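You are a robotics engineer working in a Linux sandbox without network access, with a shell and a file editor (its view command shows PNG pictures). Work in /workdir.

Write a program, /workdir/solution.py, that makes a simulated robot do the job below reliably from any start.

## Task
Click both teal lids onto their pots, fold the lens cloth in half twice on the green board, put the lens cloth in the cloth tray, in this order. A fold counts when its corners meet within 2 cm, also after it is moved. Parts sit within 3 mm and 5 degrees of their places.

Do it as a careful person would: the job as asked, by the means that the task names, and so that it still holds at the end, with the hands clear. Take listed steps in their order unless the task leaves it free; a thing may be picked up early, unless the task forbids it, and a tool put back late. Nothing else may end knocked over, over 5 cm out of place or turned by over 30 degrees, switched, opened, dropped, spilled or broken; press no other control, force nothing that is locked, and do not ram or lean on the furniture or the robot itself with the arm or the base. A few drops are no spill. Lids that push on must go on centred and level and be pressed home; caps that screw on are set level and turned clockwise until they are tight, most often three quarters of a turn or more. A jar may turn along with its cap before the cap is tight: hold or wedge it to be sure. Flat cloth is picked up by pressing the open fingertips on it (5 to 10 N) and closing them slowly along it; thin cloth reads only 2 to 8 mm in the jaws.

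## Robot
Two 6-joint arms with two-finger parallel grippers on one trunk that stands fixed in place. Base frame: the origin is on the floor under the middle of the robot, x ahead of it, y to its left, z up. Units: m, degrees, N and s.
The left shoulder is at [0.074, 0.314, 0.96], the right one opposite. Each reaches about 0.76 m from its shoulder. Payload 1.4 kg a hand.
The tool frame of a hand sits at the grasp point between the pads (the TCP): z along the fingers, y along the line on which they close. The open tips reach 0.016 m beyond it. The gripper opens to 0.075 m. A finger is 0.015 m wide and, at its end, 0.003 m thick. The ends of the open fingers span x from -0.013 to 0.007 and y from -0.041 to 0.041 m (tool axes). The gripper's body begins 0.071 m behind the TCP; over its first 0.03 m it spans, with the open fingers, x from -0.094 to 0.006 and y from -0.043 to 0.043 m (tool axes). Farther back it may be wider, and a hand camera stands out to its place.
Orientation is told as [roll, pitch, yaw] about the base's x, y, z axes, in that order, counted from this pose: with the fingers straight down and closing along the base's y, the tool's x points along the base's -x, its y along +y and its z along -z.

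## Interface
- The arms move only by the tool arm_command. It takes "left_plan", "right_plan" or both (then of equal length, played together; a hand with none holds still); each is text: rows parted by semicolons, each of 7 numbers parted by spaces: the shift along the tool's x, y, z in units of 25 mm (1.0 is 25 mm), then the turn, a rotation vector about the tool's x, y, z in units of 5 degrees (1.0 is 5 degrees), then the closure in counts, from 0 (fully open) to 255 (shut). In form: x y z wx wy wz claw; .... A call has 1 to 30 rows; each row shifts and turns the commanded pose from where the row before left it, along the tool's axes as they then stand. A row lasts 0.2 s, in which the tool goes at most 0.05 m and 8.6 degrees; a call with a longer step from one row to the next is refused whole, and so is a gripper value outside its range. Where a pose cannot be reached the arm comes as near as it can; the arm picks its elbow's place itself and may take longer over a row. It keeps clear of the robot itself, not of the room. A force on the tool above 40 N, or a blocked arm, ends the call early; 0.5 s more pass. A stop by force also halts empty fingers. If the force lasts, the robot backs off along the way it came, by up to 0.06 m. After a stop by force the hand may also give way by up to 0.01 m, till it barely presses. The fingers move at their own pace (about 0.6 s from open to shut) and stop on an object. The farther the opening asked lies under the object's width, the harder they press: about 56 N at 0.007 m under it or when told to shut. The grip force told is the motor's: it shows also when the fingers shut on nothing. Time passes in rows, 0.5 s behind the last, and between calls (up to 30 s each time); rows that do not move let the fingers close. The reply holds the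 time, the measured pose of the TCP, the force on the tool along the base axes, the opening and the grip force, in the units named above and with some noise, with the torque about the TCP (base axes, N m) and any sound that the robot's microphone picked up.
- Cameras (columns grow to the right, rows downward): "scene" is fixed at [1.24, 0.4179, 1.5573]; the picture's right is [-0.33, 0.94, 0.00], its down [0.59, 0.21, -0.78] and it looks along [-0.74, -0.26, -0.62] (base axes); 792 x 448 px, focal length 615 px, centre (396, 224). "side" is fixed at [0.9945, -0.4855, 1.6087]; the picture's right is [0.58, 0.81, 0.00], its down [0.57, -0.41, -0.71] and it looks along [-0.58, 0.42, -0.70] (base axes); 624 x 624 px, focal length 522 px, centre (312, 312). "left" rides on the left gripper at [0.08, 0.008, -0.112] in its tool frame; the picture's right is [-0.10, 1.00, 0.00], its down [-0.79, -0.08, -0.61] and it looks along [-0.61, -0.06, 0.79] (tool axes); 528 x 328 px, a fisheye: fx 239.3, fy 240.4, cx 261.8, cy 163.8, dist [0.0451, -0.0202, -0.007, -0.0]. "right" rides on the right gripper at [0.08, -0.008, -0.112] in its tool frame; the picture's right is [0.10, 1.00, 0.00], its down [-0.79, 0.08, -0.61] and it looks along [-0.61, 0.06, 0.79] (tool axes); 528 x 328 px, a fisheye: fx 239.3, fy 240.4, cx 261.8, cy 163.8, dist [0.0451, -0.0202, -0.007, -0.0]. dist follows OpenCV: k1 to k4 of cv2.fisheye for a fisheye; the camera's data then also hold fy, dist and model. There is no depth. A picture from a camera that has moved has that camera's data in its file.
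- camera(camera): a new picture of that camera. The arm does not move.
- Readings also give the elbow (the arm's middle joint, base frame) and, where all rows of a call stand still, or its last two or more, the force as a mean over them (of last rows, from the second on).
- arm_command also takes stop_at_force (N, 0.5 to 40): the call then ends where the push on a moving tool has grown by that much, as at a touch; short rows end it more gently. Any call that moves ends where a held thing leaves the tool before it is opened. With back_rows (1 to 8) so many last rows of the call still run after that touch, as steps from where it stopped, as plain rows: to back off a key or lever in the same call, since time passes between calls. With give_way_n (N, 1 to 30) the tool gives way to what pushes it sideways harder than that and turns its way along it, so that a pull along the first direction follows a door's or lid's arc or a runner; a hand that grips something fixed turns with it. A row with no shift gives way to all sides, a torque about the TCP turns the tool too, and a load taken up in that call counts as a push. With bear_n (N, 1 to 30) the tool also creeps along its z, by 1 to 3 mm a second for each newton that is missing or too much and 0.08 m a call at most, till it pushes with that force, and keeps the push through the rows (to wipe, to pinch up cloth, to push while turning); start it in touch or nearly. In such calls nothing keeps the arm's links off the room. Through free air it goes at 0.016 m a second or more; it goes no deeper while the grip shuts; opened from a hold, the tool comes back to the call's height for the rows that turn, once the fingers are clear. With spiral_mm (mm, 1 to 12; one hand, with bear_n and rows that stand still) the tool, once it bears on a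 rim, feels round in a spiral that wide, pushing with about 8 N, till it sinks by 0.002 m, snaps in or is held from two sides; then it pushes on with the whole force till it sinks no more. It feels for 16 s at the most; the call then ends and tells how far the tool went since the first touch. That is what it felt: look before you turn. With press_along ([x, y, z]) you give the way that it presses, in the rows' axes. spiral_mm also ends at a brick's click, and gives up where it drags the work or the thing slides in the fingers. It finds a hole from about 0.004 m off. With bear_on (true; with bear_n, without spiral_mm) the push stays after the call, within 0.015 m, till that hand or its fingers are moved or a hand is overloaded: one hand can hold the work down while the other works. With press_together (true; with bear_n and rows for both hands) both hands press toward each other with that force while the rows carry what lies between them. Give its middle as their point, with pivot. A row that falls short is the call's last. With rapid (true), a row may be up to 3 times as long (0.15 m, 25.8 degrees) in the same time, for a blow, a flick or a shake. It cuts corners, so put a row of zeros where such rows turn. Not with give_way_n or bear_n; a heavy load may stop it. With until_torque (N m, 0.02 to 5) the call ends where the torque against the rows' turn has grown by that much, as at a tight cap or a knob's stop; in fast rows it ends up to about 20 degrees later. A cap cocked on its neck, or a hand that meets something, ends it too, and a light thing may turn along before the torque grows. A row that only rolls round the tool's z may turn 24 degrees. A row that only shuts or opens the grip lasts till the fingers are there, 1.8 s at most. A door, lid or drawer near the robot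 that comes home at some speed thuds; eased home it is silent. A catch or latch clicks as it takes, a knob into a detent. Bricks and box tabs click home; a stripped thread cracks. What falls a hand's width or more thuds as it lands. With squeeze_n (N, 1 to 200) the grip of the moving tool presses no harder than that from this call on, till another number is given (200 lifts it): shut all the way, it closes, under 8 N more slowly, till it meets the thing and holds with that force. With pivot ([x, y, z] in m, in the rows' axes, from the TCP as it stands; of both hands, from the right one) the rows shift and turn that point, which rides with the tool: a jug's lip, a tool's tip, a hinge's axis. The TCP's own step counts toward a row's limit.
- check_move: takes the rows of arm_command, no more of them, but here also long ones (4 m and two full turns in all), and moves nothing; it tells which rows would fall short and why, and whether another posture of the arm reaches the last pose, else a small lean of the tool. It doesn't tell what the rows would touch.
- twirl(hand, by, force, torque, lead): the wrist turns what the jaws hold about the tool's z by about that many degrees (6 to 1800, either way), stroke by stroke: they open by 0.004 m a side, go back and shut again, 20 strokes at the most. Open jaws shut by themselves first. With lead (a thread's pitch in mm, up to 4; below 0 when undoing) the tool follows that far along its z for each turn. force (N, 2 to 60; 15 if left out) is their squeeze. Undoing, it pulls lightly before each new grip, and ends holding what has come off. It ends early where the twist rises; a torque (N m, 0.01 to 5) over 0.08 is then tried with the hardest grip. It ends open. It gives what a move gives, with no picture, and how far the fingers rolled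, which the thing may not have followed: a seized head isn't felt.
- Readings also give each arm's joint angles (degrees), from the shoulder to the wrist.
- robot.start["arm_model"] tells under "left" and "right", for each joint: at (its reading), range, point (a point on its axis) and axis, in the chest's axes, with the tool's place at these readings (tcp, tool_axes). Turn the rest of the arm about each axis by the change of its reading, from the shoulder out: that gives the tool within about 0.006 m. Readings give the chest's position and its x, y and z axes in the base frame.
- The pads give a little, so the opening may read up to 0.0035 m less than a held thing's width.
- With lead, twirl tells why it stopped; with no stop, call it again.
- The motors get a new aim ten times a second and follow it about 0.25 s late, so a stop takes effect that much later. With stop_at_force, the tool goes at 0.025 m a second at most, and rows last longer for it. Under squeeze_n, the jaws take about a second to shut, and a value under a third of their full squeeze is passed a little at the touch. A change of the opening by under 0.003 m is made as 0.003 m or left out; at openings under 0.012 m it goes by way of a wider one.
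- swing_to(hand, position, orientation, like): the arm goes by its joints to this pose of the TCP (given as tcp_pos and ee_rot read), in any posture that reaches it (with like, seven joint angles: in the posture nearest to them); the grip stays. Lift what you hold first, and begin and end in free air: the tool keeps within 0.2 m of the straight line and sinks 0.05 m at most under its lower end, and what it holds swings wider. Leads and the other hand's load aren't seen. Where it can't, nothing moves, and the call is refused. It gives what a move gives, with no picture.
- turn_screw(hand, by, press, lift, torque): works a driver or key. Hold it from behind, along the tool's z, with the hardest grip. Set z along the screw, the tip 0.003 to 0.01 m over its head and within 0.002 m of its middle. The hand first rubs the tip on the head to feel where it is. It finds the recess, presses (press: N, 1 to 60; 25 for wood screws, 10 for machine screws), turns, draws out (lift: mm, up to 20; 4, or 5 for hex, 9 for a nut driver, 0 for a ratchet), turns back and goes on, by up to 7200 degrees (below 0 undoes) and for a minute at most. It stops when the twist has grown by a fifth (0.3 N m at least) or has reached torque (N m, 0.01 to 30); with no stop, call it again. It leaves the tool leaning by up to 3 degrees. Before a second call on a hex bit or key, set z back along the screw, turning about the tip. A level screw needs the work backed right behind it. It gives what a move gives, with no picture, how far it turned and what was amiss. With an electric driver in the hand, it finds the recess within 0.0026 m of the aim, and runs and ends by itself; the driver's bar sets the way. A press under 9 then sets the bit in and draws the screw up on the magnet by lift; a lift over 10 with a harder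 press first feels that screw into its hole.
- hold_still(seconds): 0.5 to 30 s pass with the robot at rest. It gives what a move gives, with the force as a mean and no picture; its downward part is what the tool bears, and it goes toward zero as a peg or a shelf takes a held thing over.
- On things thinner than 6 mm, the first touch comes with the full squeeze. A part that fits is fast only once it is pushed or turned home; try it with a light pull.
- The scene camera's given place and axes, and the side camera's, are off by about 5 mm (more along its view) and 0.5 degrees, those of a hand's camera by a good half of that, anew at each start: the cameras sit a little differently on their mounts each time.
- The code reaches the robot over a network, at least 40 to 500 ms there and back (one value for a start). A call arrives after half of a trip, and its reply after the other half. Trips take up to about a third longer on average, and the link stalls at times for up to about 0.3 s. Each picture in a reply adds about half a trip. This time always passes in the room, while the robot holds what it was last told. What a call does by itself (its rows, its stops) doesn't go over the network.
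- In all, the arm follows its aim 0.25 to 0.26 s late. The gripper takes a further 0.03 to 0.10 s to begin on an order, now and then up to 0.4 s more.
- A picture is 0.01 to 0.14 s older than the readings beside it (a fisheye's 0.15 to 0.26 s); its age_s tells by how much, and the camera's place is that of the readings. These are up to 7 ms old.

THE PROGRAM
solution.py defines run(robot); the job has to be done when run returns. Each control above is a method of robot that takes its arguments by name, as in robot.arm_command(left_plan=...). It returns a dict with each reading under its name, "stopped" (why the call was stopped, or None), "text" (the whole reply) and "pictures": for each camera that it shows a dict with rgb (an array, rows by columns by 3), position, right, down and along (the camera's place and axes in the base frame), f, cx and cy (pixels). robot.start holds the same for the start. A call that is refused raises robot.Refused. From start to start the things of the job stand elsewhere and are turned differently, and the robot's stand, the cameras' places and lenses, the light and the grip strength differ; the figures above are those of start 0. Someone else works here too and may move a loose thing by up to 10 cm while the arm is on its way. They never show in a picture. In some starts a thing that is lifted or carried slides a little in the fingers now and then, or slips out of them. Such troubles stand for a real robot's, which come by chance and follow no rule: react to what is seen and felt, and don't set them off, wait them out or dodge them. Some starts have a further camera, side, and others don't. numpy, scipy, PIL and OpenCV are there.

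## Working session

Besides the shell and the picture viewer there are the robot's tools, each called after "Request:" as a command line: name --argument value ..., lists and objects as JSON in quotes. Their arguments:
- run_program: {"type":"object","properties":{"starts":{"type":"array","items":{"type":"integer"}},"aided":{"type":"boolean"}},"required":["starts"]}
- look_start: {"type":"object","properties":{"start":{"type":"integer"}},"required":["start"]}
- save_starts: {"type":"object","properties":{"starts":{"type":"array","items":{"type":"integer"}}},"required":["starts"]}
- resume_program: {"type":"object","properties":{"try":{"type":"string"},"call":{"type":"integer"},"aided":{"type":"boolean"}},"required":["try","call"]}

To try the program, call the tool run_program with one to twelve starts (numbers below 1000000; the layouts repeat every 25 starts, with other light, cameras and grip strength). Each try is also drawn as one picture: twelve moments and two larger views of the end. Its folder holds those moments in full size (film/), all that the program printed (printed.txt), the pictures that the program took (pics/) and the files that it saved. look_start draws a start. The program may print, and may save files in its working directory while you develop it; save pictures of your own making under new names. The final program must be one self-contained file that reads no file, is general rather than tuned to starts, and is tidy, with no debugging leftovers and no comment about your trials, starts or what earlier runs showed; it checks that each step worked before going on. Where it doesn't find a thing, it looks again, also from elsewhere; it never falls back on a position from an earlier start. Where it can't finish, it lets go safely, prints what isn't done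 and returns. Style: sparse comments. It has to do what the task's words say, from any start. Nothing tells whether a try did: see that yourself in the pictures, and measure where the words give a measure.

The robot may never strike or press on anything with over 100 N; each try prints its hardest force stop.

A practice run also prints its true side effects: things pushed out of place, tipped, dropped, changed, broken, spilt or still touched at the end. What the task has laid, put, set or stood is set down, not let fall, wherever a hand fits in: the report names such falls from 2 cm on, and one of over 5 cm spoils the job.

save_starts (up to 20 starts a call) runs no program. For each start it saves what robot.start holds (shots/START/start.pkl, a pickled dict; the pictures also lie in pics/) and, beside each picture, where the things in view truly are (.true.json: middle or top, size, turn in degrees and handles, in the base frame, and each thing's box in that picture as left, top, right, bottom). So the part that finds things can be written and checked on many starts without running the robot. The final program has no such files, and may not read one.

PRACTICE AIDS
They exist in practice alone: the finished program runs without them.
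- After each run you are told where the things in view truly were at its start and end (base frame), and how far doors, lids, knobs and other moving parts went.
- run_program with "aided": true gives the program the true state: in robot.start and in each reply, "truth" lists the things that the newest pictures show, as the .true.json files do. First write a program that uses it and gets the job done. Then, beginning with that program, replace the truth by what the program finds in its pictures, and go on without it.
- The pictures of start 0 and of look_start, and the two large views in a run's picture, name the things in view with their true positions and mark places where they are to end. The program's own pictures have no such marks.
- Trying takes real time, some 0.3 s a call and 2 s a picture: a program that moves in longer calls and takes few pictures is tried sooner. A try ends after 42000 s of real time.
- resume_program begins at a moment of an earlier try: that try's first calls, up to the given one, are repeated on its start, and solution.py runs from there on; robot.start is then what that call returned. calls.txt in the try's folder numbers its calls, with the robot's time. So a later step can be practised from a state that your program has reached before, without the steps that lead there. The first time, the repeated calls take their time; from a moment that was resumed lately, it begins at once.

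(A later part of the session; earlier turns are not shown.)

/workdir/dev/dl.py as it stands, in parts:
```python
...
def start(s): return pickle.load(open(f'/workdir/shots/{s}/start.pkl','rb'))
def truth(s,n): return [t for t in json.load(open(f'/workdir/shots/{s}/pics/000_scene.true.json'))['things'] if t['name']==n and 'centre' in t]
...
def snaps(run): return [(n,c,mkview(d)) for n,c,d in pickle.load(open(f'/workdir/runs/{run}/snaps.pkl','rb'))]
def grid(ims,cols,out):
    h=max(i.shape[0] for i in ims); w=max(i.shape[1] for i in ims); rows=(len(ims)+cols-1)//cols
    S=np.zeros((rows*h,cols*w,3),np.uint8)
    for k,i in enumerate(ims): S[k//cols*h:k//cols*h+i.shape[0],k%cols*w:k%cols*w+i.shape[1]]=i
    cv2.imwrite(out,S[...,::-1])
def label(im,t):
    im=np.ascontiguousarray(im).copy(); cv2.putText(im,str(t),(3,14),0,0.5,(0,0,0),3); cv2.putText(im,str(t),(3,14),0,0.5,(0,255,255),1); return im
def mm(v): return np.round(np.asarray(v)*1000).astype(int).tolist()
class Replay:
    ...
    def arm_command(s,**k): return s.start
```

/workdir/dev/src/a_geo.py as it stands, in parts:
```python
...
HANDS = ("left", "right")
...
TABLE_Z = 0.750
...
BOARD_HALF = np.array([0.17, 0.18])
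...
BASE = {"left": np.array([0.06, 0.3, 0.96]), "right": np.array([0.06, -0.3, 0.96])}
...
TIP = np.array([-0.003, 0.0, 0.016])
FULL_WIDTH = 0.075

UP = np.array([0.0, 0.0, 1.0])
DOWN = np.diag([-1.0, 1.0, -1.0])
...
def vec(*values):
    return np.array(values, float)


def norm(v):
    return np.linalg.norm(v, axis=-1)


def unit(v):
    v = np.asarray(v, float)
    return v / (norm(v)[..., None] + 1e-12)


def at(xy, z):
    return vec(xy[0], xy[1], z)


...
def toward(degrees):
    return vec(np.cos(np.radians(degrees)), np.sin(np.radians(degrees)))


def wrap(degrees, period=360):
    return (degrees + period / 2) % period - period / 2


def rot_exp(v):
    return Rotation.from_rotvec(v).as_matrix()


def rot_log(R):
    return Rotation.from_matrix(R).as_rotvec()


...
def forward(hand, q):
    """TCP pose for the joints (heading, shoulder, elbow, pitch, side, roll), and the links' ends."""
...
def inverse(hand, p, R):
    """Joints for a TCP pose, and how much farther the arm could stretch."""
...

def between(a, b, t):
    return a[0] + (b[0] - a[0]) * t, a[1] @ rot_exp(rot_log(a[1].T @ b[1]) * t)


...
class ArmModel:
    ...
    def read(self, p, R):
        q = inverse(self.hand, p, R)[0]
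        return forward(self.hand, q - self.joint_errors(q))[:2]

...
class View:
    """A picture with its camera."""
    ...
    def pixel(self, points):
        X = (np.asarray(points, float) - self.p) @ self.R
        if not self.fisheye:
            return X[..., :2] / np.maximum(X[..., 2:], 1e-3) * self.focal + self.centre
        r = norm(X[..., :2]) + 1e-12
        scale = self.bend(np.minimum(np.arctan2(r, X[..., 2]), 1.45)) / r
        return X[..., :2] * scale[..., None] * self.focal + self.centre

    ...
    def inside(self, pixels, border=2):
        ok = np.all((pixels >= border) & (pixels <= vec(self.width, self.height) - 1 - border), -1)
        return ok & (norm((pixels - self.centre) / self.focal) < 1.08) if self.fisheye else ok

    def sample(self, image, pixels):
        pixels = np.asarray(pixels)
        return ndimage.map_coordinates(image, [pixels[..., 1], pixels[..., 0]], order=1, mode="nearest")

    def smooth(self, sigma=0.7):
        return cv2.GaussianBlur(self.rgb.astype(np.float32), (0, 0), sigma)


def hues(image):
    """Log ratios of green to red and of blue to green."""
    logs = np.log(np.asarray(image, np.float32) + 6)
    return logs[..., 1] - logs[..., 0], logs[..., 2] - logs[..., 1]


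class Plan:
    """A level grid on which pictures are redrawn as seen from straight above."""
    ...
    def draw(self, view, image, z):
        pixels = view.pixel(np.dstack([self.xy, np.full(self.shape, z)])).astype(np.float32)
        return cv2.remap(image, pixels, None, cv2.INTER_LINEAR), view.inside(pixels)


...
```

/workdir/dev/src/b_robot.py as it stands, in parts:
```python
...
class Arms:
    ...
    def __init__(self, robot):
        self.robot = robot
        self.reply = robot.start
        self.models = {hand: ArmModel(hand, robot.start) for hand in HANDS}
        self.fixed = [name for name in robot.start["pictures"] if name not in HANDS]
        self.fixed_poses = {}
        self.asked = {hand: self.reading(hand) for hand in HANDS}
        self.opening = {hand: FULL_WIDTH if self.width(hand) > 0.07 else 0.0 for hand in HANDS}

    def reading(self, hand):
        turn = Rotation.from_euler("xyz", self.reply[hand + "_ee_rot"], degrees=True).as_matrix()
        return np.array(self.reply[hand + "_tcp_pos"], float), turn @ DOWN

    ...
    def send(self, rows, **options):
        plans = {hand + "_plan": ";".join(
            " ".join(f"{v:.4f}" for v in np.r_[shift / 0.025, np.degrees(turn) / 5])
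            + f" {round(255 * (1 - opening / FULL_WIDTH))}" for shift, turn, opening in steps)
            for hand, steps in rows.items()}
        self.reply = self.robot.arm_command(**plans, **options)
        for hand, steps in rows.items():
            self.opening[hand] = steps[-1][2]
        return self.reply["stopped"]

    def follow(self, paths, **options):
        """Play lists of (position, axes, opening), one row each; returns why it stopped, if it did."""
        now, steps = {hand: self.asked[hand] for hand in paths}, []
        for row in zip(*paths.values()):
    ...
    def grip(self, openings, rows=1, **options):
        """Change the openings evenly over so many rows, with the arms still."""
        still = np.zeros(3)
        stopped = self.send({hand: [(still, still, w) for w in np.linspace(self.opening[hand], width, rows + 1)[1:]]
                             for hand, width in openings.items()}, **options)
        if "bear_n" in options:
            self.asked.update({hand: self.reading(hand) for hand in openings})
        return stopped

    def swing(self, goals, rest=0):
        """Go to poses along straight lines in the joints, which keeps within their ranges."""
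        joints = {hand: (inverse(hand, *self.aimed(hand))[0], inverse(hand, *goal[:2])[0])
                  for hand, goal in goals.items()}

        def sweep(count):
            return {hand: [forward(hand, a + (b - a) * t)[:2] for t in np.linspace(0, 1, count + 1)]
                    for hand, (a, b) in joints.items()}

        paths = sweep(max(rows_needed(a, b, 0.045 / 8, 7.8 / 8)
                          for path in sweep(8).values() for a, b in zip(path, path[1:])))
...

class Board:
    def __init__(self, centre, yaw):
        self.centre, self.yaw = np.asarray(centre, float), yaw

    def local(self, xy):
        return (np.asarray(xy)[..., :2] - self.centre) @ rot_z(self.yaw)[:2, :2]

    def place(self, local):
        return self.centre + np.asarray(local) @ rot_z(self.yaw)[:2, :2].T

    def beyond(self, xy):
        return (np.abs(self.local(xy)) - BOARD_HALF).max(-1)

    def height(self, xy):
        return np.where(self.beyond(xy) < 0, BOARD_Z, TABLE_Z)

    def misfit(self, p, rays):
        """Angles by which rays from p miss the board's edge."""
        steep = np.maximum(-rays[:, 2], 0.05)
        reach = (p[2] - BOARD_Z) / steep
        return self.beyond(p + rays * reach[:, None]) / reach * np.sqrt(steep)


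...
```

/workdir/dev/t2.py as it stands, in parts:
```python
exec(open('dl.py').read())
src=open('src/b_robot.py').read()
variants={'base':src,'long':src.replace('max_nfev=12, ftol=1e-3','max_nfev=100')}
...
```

```bash
cd /workdir/dev; cat > src/c_lids.py <<'E'


# ---------------------------------------------------------------- finding lids and pots

LID_RADIUS, LID_HEIGHT = 0.026, 0.013
POT_RADIUS, POT_Z, POT_GAP = 0.0235, 0.798, 0.080
LOOSE_Z, HOME_Z = TABLE_Z + LID_HEIGHT, 0.803
LEFT_SIDE = Plan((0.25, -0.1), (0.78, 0.55), 0.002)


def round_tops(view, z, radius):
    """For each cell: how well a circle about it lies on edges, and the mean colour within."""
    image, seen = LEFT_SIDE.draw(view, view.smooth(), z)
    logs = np.log(image + 6)
    size = int(radius / LEFT_SIDE.cell) + 3
    offsets = (np.indices((2 * size + 1,) * 2)[::-1].transpose(1, 2, 0) - size) * LEFT_SIDE.cell
    ring = np.exp(-((norm(offsets) - radius) / LEFT_SIDE.cell) ** 2)
    core = (norm(offsets) < radius - 0.005).astype(float)
    gx, gy = (cv2.Sobel(logs, -1, *order) / 8 * seen[..., None] for order in ((1, 0), (0, 1)))
    xx, xy, yy = ((a * b).sum(-1) for a, b in ((gx, gx), (gx, gy), (gy, gy)))
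    energy = xx + yy + 0.003
    nx, ny = unit(offsets).transpose(2, 0, 1)
    edges = sum(cv2.filter2D(part / energy, -1, weight * ring / ring.sum())
                for part, weight in ((xx - yy, nx * nx - ny * ny), (2 * xy, 2 * nx * ny)))
    clutter = cv2.filter2D(1 - 0.003 / energy, -1, core / core.sum())
    return (edges - clutter) * seen, cv2.filter2D(image, -1, core / core.sum())


def peaks(score, least):
    rows, columns = np.nonzero((score == ndimage.maximum_filter(score, 19)) & (score > least))
    return sorted(zip(score[rows, columns], LEFT_SIDE.xy[rows, columns]), key=lambda peak: -peak[0])
E
cat > t6.py <<'E'
import os; os.environ['MODS']='a_geo b_robot c_lids'
exec(open('dl.py').read())
import time
for s in range(40):
    st=start(s); H=truth(s,'lens pad holder')[0]; c=np.array(H['centre'][:2]); P=[c+toward(H['yaw'])*.04*k for k in(-1,1)]; L=[np.array(l['centre'][:2]) for l in truth(s,'teal lid')]
    out=''
    for cam in('scene','side'):
        v=View(st['pictures'][cam])
        for T,z,r in((P,POT_Z,POT_RADIUS),(L,LOOSE_Z,LID_RADIUS)):
            sc,col=round_tops(v,z,r); a,b=hues(col)
            ok=(a>.2) if T is L else (abs(a)<.15)&(b>-.2)
            pk=peaks(sc*ok,0.0)
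            good=[max([q for q,xy in pk if norm(xy-t)<.025] or [0]) for t in T]; bad=max([q for q,xy in pk if min(norm(xy-t) for t in T)>.025] or [0])
            out+=f' | {min(good):.2f} {bad:.2f}'
    print(s,out)
E
time python3 t6.py
```

```text
0  | 0.65 0.19 | 0.68 0.17 | 0.66 0.21 | 0.68 0.21
1  | 0.68 0.19 | 0.71 0.22 | 0.68 0.19 | 0.69 0.21
2  | 0.69 0.22 | 0.73 0.21 | 0.66 0.21 | 0.63 0.19
3  | 0.64 0.18 | 0.72 0.22 | 0.59 0.25 | 0.76 0.22
4  | 0.68 0.23 | 0.60 0.00 | 0.61 0.19 | 0.64 0.17
5  | 0.65 0.21 | 0.70 0.23 | 0.67 0.14 | 0.65 0.15
6  | 0.68 0.22 | 0.71 0.22 | 0.59 0.19 | 0.61 0.18
7  | 0.61 0.19 | 0.78 0.20 | 0.64 0.23 | 0.65 0.21
8  | 0.70 0.28 | 0.58 0.21 | 0.55 0.25 | 0.52 0.24
9  | 0.67 0.19 | 0.71 0.21 | 0.65 0.20 | 0.72 0.21
10  | 0.67 0.21 | 0.63 0.21 | 0.65 0.26 | 0.77 0.21
11  | 0.53 0.23 | 0.71 0.21 | 0.60 0.23 | 0.62 0.19
12  | 0.56 0.22 | 0.75 0.21 | 0.56 0.19 | 0.68 0.20
13  | 0.70 0.17 | 0.72 0.20 | 0.55 0.21 | 0.59 0.24
14  | 0.68 0.22 | 0.61 0.21 | 0.70 0.18 | 0.72 0.21
15  | 0.52 0.20 | 0.73 0.20 | 0.62 0.23 | 0.63 0.16
16  | 0.67 0.20 | 0.78 0.21 | 0.69 0.17 | 0.73 0.23
17  | 0.63 0.19 | 0.61 0.19 | 0.70 0.21 | 0.70 0.21
18  | 0.70 0.19 | 0.69 0.21 | 0.55 0.22 | 0.60 0.23
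19  | 0.54 0.28 | 0.09 0.21 | 0.60 0.19 | 0.82 0.21
20  | 0.69 0.24 | 0.59 0.23 | 0.71 0.22 | 0.64 0.22
21  | 0.61 0.26 | 0.69 0.21 | 0.55 0.20 | 0.64 0.21
22  | 0.59 0.19 | 0.70 0.24 | 0.65 0.20 | 0.79 0.23
23  | 0.68 0.13 | 0.63 0.12 | 0.69 0.19 | 0.62 0.22
24  | 0.62 0.23 | 0.47 0.21 | 0.53 0.27 | 0.67 0.19
25  | 0.66 0.17 | 0.64 0.18 | 0.67 0.24 | 0.56 0.21
26  | 0.66 0.23 | 0.66 0.23 | 0.71 0.22 | 0.72 0.22
27  | 0.69 0.17 | 0.65 0.16 | 0.62 0.20 | 0.68 0.20
28  | 0.64 0.22 | 0.64 0.18 | 0.68 0.24 | 0.65 0.21
29  | 0.64 0.16 | 0.65 0.17 | 0.68 0.21 | 0.65 0.21
30  | 0.62 0.18 | 0.64 0.19 | 0.70 0.18 | 0.64 0.22
31  | 0.70 0.20 | 0.74 0.24 | 0.66 0.18 | 0.63 0.19
32  | 0.71 0.09 | 0.73 0.00 | 0.56 0.18 | 0.72 0.18
33  | 0.62 0.17 | 0.77 0.21 | 0.66 0.18 | 0.71 0.21
34  | 0.57 0.21 | 0.72 0.22 | 0.66 0.24 | 0.68 0.21
35  | 0.70 0.18 | 0.70 0.22 | 0.62 0.11 | 0.78 0.20
36  | 0.61 0.22 | 0.51 0.24 | 0.56 0.21 | 0.70 0.18
37  | 0.59 0.20 | 0.77 0.21 | 0.55 0.20 | 0.75 0.20
38  | 0.64 0.20 | 0.60 0.23 | 0.71 0.22 | 0.82 0.23
39  | 0.60 0.16 | 0.59 0.18 | 0.50 0.26 | 0.54 0.20
real	0m8.479s
user	0m8.071s
sys	0m0.391s
```

```bash
cd /workdir/dev; cat >> src/c_lids.py <<'E'


def fit_round(view, top, axes, radius, height, spread):
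    """Fit a short cylinder's rims to edges; returns its top's middle, its axes and the share of rim found.

    spread tells how far it may lie from the guess along its three axes (m) and about its first two (radians).
    """
    image = view.smooth(0.6)
    angles = np.arange(0, 360, 4)
    outward = np.c_[toward(angles).T, np.zeros(len(angles))]
    facing = outward @ unit((axes.T @ (view.p - top))[:2].tolist() + [0]) > 0.35 if height else angles < 0
    outward, drop = np.r_[outward, outward[facing]], np.r_[np.zeros(len(angles)), np.full(facing.sum(), height)]
    own = radius * outward - drop[:, None] * UP

    def pose(x):
        return top + axes @ (x[:3] * spread[:3]), axes @ rot_exp(np.r_[x[3:] * spread[3:], 0])

    def pixels(x, points=own):
        p, R = pose(x)
        return view.pixel(p + points @ R.T)

    x = np.zeros(5)
    for reach in (7, 4, 2.5, 2):
        guess = pixels(x)
        along = unit(pixels(x, own + 0.001 * np.cross(UP, outward)) - guess)
        normal, steps = np.c_[-along[:, 1], along[:, 0]], np.arange(-reach, reach + 0.01, 0.25)
        lines = guess[:, None] + steps[:, None] * normal[:, None]
        slope = norm(np.stack([view.sample(image[..., k], lines + 0.5 * normal[:, None])
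                               - view.sample(image[..., k], lines - 0.5 * normal[:, None]) for k in range(3)], -1))
        best = (slope * np.exp(-0.5 * (steps / reach) ** 2)).argmax(1)
        near = np.abs(steps - steps[best][:, None]) < 0.8
        offset = steps[(slope * near).argmax(1)]
        found = (np.abs(offset) < reach - 0.1) & ((slope * near).max(1) > 4) & view.inside(guess)

        def misses(x):
            return (((pixels(x) - guess) * normal).sum(1) - offset) * found

        x = least_squares(lambda x: np.r_[misses(x), 0.5 * x], x, loss="cauchy", f_scale=reach / 4).x
    return (*pose(x), np.mean(found & (np.abs(misses(x)) < 0.8)))
E
cat > t7.py <<'E'
import os; os.environ['MODS']='a_geo b_robot c_lids'
exec(open('dl.py').read())
S={n:v for n,c,v in snaps('011_start17') if c=='left'}
H=truth(17,'lens pad holder')[0]; c=np.array(H['centre'][:2]); P=[c+toward(H['yaw'])*.04*k for k in(1,-1)]; L=[np.array(l['centre'][:2]) for l in truth(17,'teal lid')]
ims=[]
def show(v,p,R,r,h,t):
    u=v.pixel(p); k=3; im=cv2.warpAffine(v.rgb,np.array([[k,0,190-k*u[0]],[0,k,160-k*u[1]]]),(380,300),flags=cv2.INTER_CUBIC)
    for d in {0,h}:
      for a in range(0,360,12):
        w=(v.pixel(p+R@at(toward(a)*r,-d))-u)*k+vec(190,160); cv2.circle(im,tuple(np.round(w).astype(int).tolist()),1,(255,0,0),-1)
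    ims.append(label(im,t))
for n,T,z,r,h in[(3,P[0],POT_Z,POT_RADIUS,0),(29,P[1],POT_Z,POT_RADIUS,0),(26,P[1],POT_Z,POT_RADIUS,0),(14,P[1],POT_Z,POT_RADIUS,0),(19,P[1],POT_Z,POT_RADIUS,0),(5,L[0],LOOSE_Z,LID_RADIUS,.013),(5,L[1],LOOSE_Z,LID_RADIUS,.013),(10,L[0],LOOSE_Z,LID_RADIUS,.013),(12,L[0],LOOSE_Z,LID_RADIUS,.013),(31,L[1],LOOSE_Z,LID_RADIUS,.013),(36,L[1],LOOSE_Z,LID_RADIUS,.013),(38,L[1],LOOSE_Z,LID_RADIUS,.013),(26,P[0],.804,LID_RADIUS,.013),(29,P[0],.804,LID_RADIUS,.013),(50,P[1],.804,LID_RADIUS,.013)]:
    v=S[n]; p,R,q=fit_round(v,at(T,z),np.eye(3),r,h,vec(.005,.005,.005,.01,.01)); print(n,r,np.round((p-at(T,z))*1000,1),np.round(np.degrees(rot_log(R)),1),round(q,2)); show(v,p,R,r,h,n)
grid(ims,5,'s1.png')
E
time python3 t7.py
```

```text
3 0.0235 [ 15.7  -7.1 -10. ] [0.3 0.1 0. ] 1.0
29 0.0235 [ 3.3 -1.4 -2.7] [-9.5 -7.4  0. ] 0.73
26 0.0235 [ 3.  -1.5 -1.5] [-9.4 -2.1  0. ] 0.74
14 0.0235 [ 1.4  0.3 -2.2] [-2.2 -8.   0. ] 0.57
19 0.0235 [ 1.6 -0.1 -2.6] [-6.  -9.2  0. ] 0.67
5 0.026 [ 5.8 -2.7 -0.1] [0.9 0.1 0. ] 0.86
5 0.026 [ 4.3 -2.7  0.1] [0.9 0.8 0. ] 0.95
10 0.026 [ 5.9 -3.3  0.3] [-0.2  0.5  0. ] 0.78
12 0.026 [ 9.4 -2.2 -0.8] [ 0.4 -1.1  0. ] 0.75
31 0.026 [ 3.6 -2.3  0.9] [1.5 0.1 0. ] 0.92
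36 0.026 [ 5.4 -1.6  0.6] [ 0.9 -0.4  0. ] 0.8
38 0.026 [-0.6  0.8  4.6] [ 3.7 -0.3  0. ] 0.55
26 0.026 [ 4.8 -4.4  1.1] [-0.   0.2  0. ] 0.8
29 0.026 [ 6.  -4.2  0.6] [0.9 0.9 0. ] 0.93
50 0.026 [-1.  -0.5  1.8] [ -4.6 -11.3   0. ] 0.58
real	0m1.543s
user	0m1.608s
sys	0m0.113s
```

View /workdir/dev/s1.png

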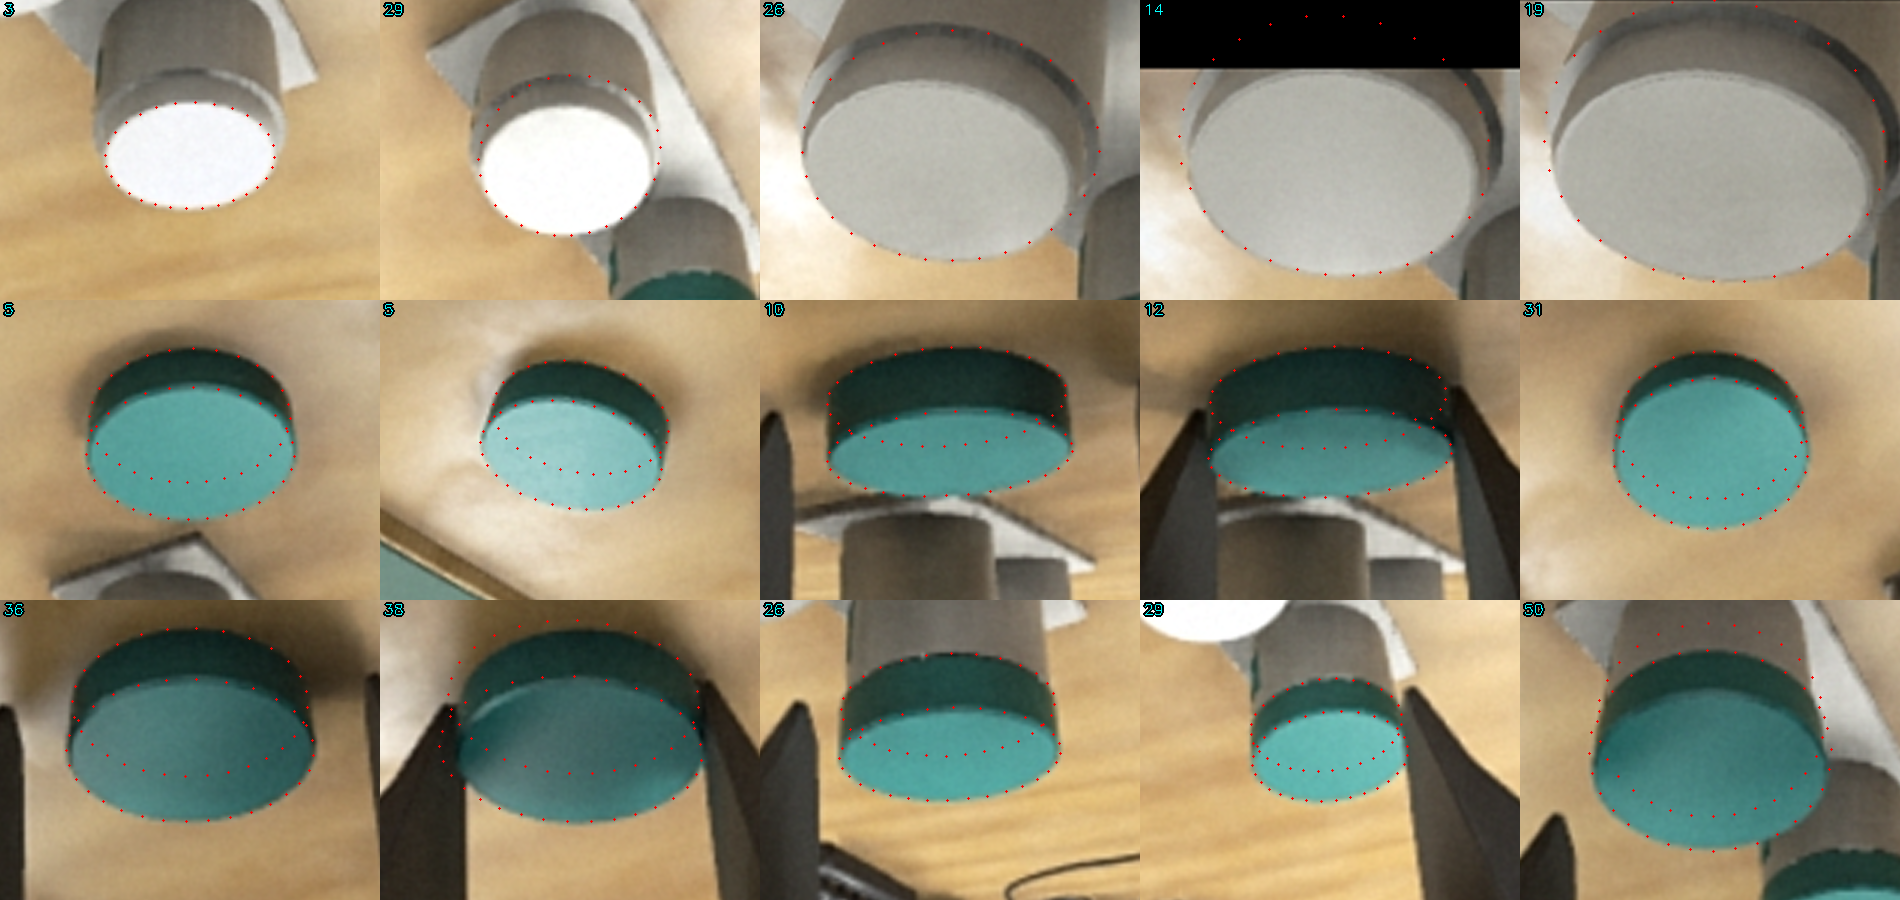

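```bash
cd /workdir/dev; python3 - <<'E'
s=open('src/a_geo.py').read()
s=s.replace('''FULL_WIDTH = 0.075
''','''FULL_WIDTH = 0.075
STIFFNESS = np.array([80, 80, 80, 10, 10, 10])  # N m a radian
''')
s=s.replace('''def between(a, b, t):''','''def with_tip_at(p, R):
    return p - R @ TIP, R


def pushing(hand, p, R, force):
    """The pose to ask of the soft joints so that fingertips resting in this pose push with that force."""
    if not np.any(force):
        return p, R
    q = inverse(hand, p, R)[0]
    tips = np.array([P + Q @ TIP for P, Q, _ in (forward(hand, q + d) for d in 0.01 * np.eye(7, 6))])
    levers = (tips[:6] - tips[6]) / np.radians(0.01)
    return forward(hand, q + np.degrees(levers @ force / STIFFNESS))[:2]


def between(a, b, t):''')
open('src/a_geo.py','w').write(s)
s=open('src/b_robot.py').read()
s=s.replace('''        self.opening = {hand: FULL_WIDTH if self.width(hand) > 0.07 else 0.0 for hand in HANDS}
''','''        self.opening = {hand: FULL_WIDTH if self.width(hand) > 0.07 else 0.0 for hand in HANDS}
        self.push = {hand: np.zeros(3) for hand in HANDS}
        self.heard = ""
''')
s=s.replace('''        self.reply = self.robot.arm_command(**plans, **options)
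        for hand, steps in rows.items():
            self.opening[hand] = steps[-1][2]
        return self.reply["stopped"]
''','''        self.reply = self.robot.arm_command(**plans, **options)
        self.heard += str(self.reply.get("heard", ""))
        for hand, steps in rows.items():
            self.opening[hand] = steps[-1][2]
            if self.reply["stopped"] or "bear_n" in options:
                self.asked[hand], self.push[hand] = self.reading(hand), np.zeros(3)
        return self.reply["stopped"]
''')
s=s.replace('''        still = np.zeros(3)
        stopped = self.send({hand: [(still, still, w) for w in np.linspace(self.opening[hand], width, rows + 1)[1:]]
                             for hand, width in openings.items()}, **options)
        if "bear_n" in options:
            self.asked.update({hand: self.reading(hand) for hand in openings})
        return stopped
''','''        still = np.zeros(3)
        return self.send({hand: [(still, still, w) for w in np.linspace(self.opening[hand], width, rows + 1)[1:]]
                          for hand, width in openings.items()}, **options)

    def press(self, forces, pace=1.5, rest=1):
        """Change the force with which fingertips push on what they touch, by pace newtons a row."""
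        forces = {hand: np.zeros(3) + force for hand, force in forces.items()}
        count = min(28, 1 + int(max(norm(force - self.push[hand]) for hand, force in forces.items()) / pace))
        rows = {}
        for hand, force in forces.items():
            ramp = list(np.linspace(self.push[hand], force, count + 1)) + [force] * rest
            poses = [pushing(hand, *self.asked[hand], f) for f in ramp]
            rows[hand] = [(R.T @ (P - p), rot_log(R.T @ Q), self.opening[hand])
                          for (p, R), (P, Q) in zip(poses, poses[1:])]
            self.push[hand] = force
        return self.send(rows)
''')
s=s.replace('''class Board:
    def __init__(self, centre, yaw):
        self.centre, self.yaw = np.asarray(centre, float), yaw
''','''class Board:
    half = BOARD_HALF

    def __init__(self, centre, yaw):
        self.centre, self.yaw = np.asarray(centre, float), yaw
''').replace("- BOARD_HALF).max(-1)","- self.half).max(-1)")
open('src/b_robot.py','w').write(s)
E
cat > t8.py <<'E'
import os; os.environ['MODS']='a_geo b_robot c_lids'
exec(open('dl.py').read())
ims=[]
for s in range(25):
    B=truth(s,'green board')[0]; T=truth(s,'cloth tray')[0]; b=Board(B['centre'][:2],wrap(B['yaw'],90)); t=Board(T['centre'][:2],wrap(T['yaw'],90)); t.half=vec(.115,.115)
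    L=np.array([l['centre'][:2] for l in truth(s,'teal lid')]); print(s,mm(b.beyond(L).min()),mm(t.beyond(L).min()),mm(t.centre),t.yaw,mm(b.centre),b.yaw,round(norm(t.centre-BASE['left'][:2]),3))
for s in range(0,40,2):
    v=View(start(s)['pictures']['scene']); P=Plan((.2,.1),(.8,.8),.002); im,ok=P.draw(v,v.rgb,.77); ims.append(label(im,s))
grid(ims,5,'s1.png')
E
python3 t8.py
```

```text
0 106 97 [450, 581] 1.0 [494, -7] -2.0 0.481
1 68 68 [485, 452] -3.0 [519, -55] -2.0 0.451
2 52 79 [470, 565] 17.0 [541, 52] 1.0 0.488
3 78 109 [391, 478] -3.0 [461, -84] -1.0 0.376
4 81 59 [385, 450] -2.0 [468, -102] 6.0 0.358
5 82 68 [419, 457] 18.0 [454, -82] 5.0 0.392
6 51 69 [449, 390] 5.0 [501, -119] 1.0 0.399
7 75 75 [532, 411] -8.0 [566, -145] -3.0 0.485
8 62 58 [478, 444] 3.0 [514, -88] -2.0 0.442
9 88 96 [479, 432] 0.0 [524, -128] -1.0 0.439
10 57 68 [473, 544] -3.0 [500, 39] -3.0 0.48
11 57 94 [480, 358] -6.0 [504, -162] -3.0 0.424
12 51 58 [450, 444] -2.0 [511, -67] -7.0 0.416
13 99 53 [495, 399] 4.0 [518, -159] -4.0 0.446
14 88 66 [445, 468] -3.0 [469, -78] 4.0 0.42
15 69 90 [520, 414] -2.0 [561, -125] 0.0 0.474
16 73 75 [413, 415] 11.0 [469, -115] 1.0 0.371
17 95 60 [539, 358] 4.0 [567, -198] -6.0 0.482
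18 82 56 [491, 513] 3.0 [501, -21] -3.0 0.481
19 86 72 [413, 402] 10.0 [461, -132] -4.0 0.367
20 56 105 [465, 473] 6.0 [520, -65] -5.0 0.44
21 67 73 [546, 337] -2.0 [546, -179] -3.0 0.487
22 97 70 [468, 408] 4.0 [494, -142] 1.0 0.422
23 74 58 [400, 384] 1.0 [446, -136] 0.0 0.35
24 67 77 [461, 348] 7.0 [526, -183] 0.0 0.404
```

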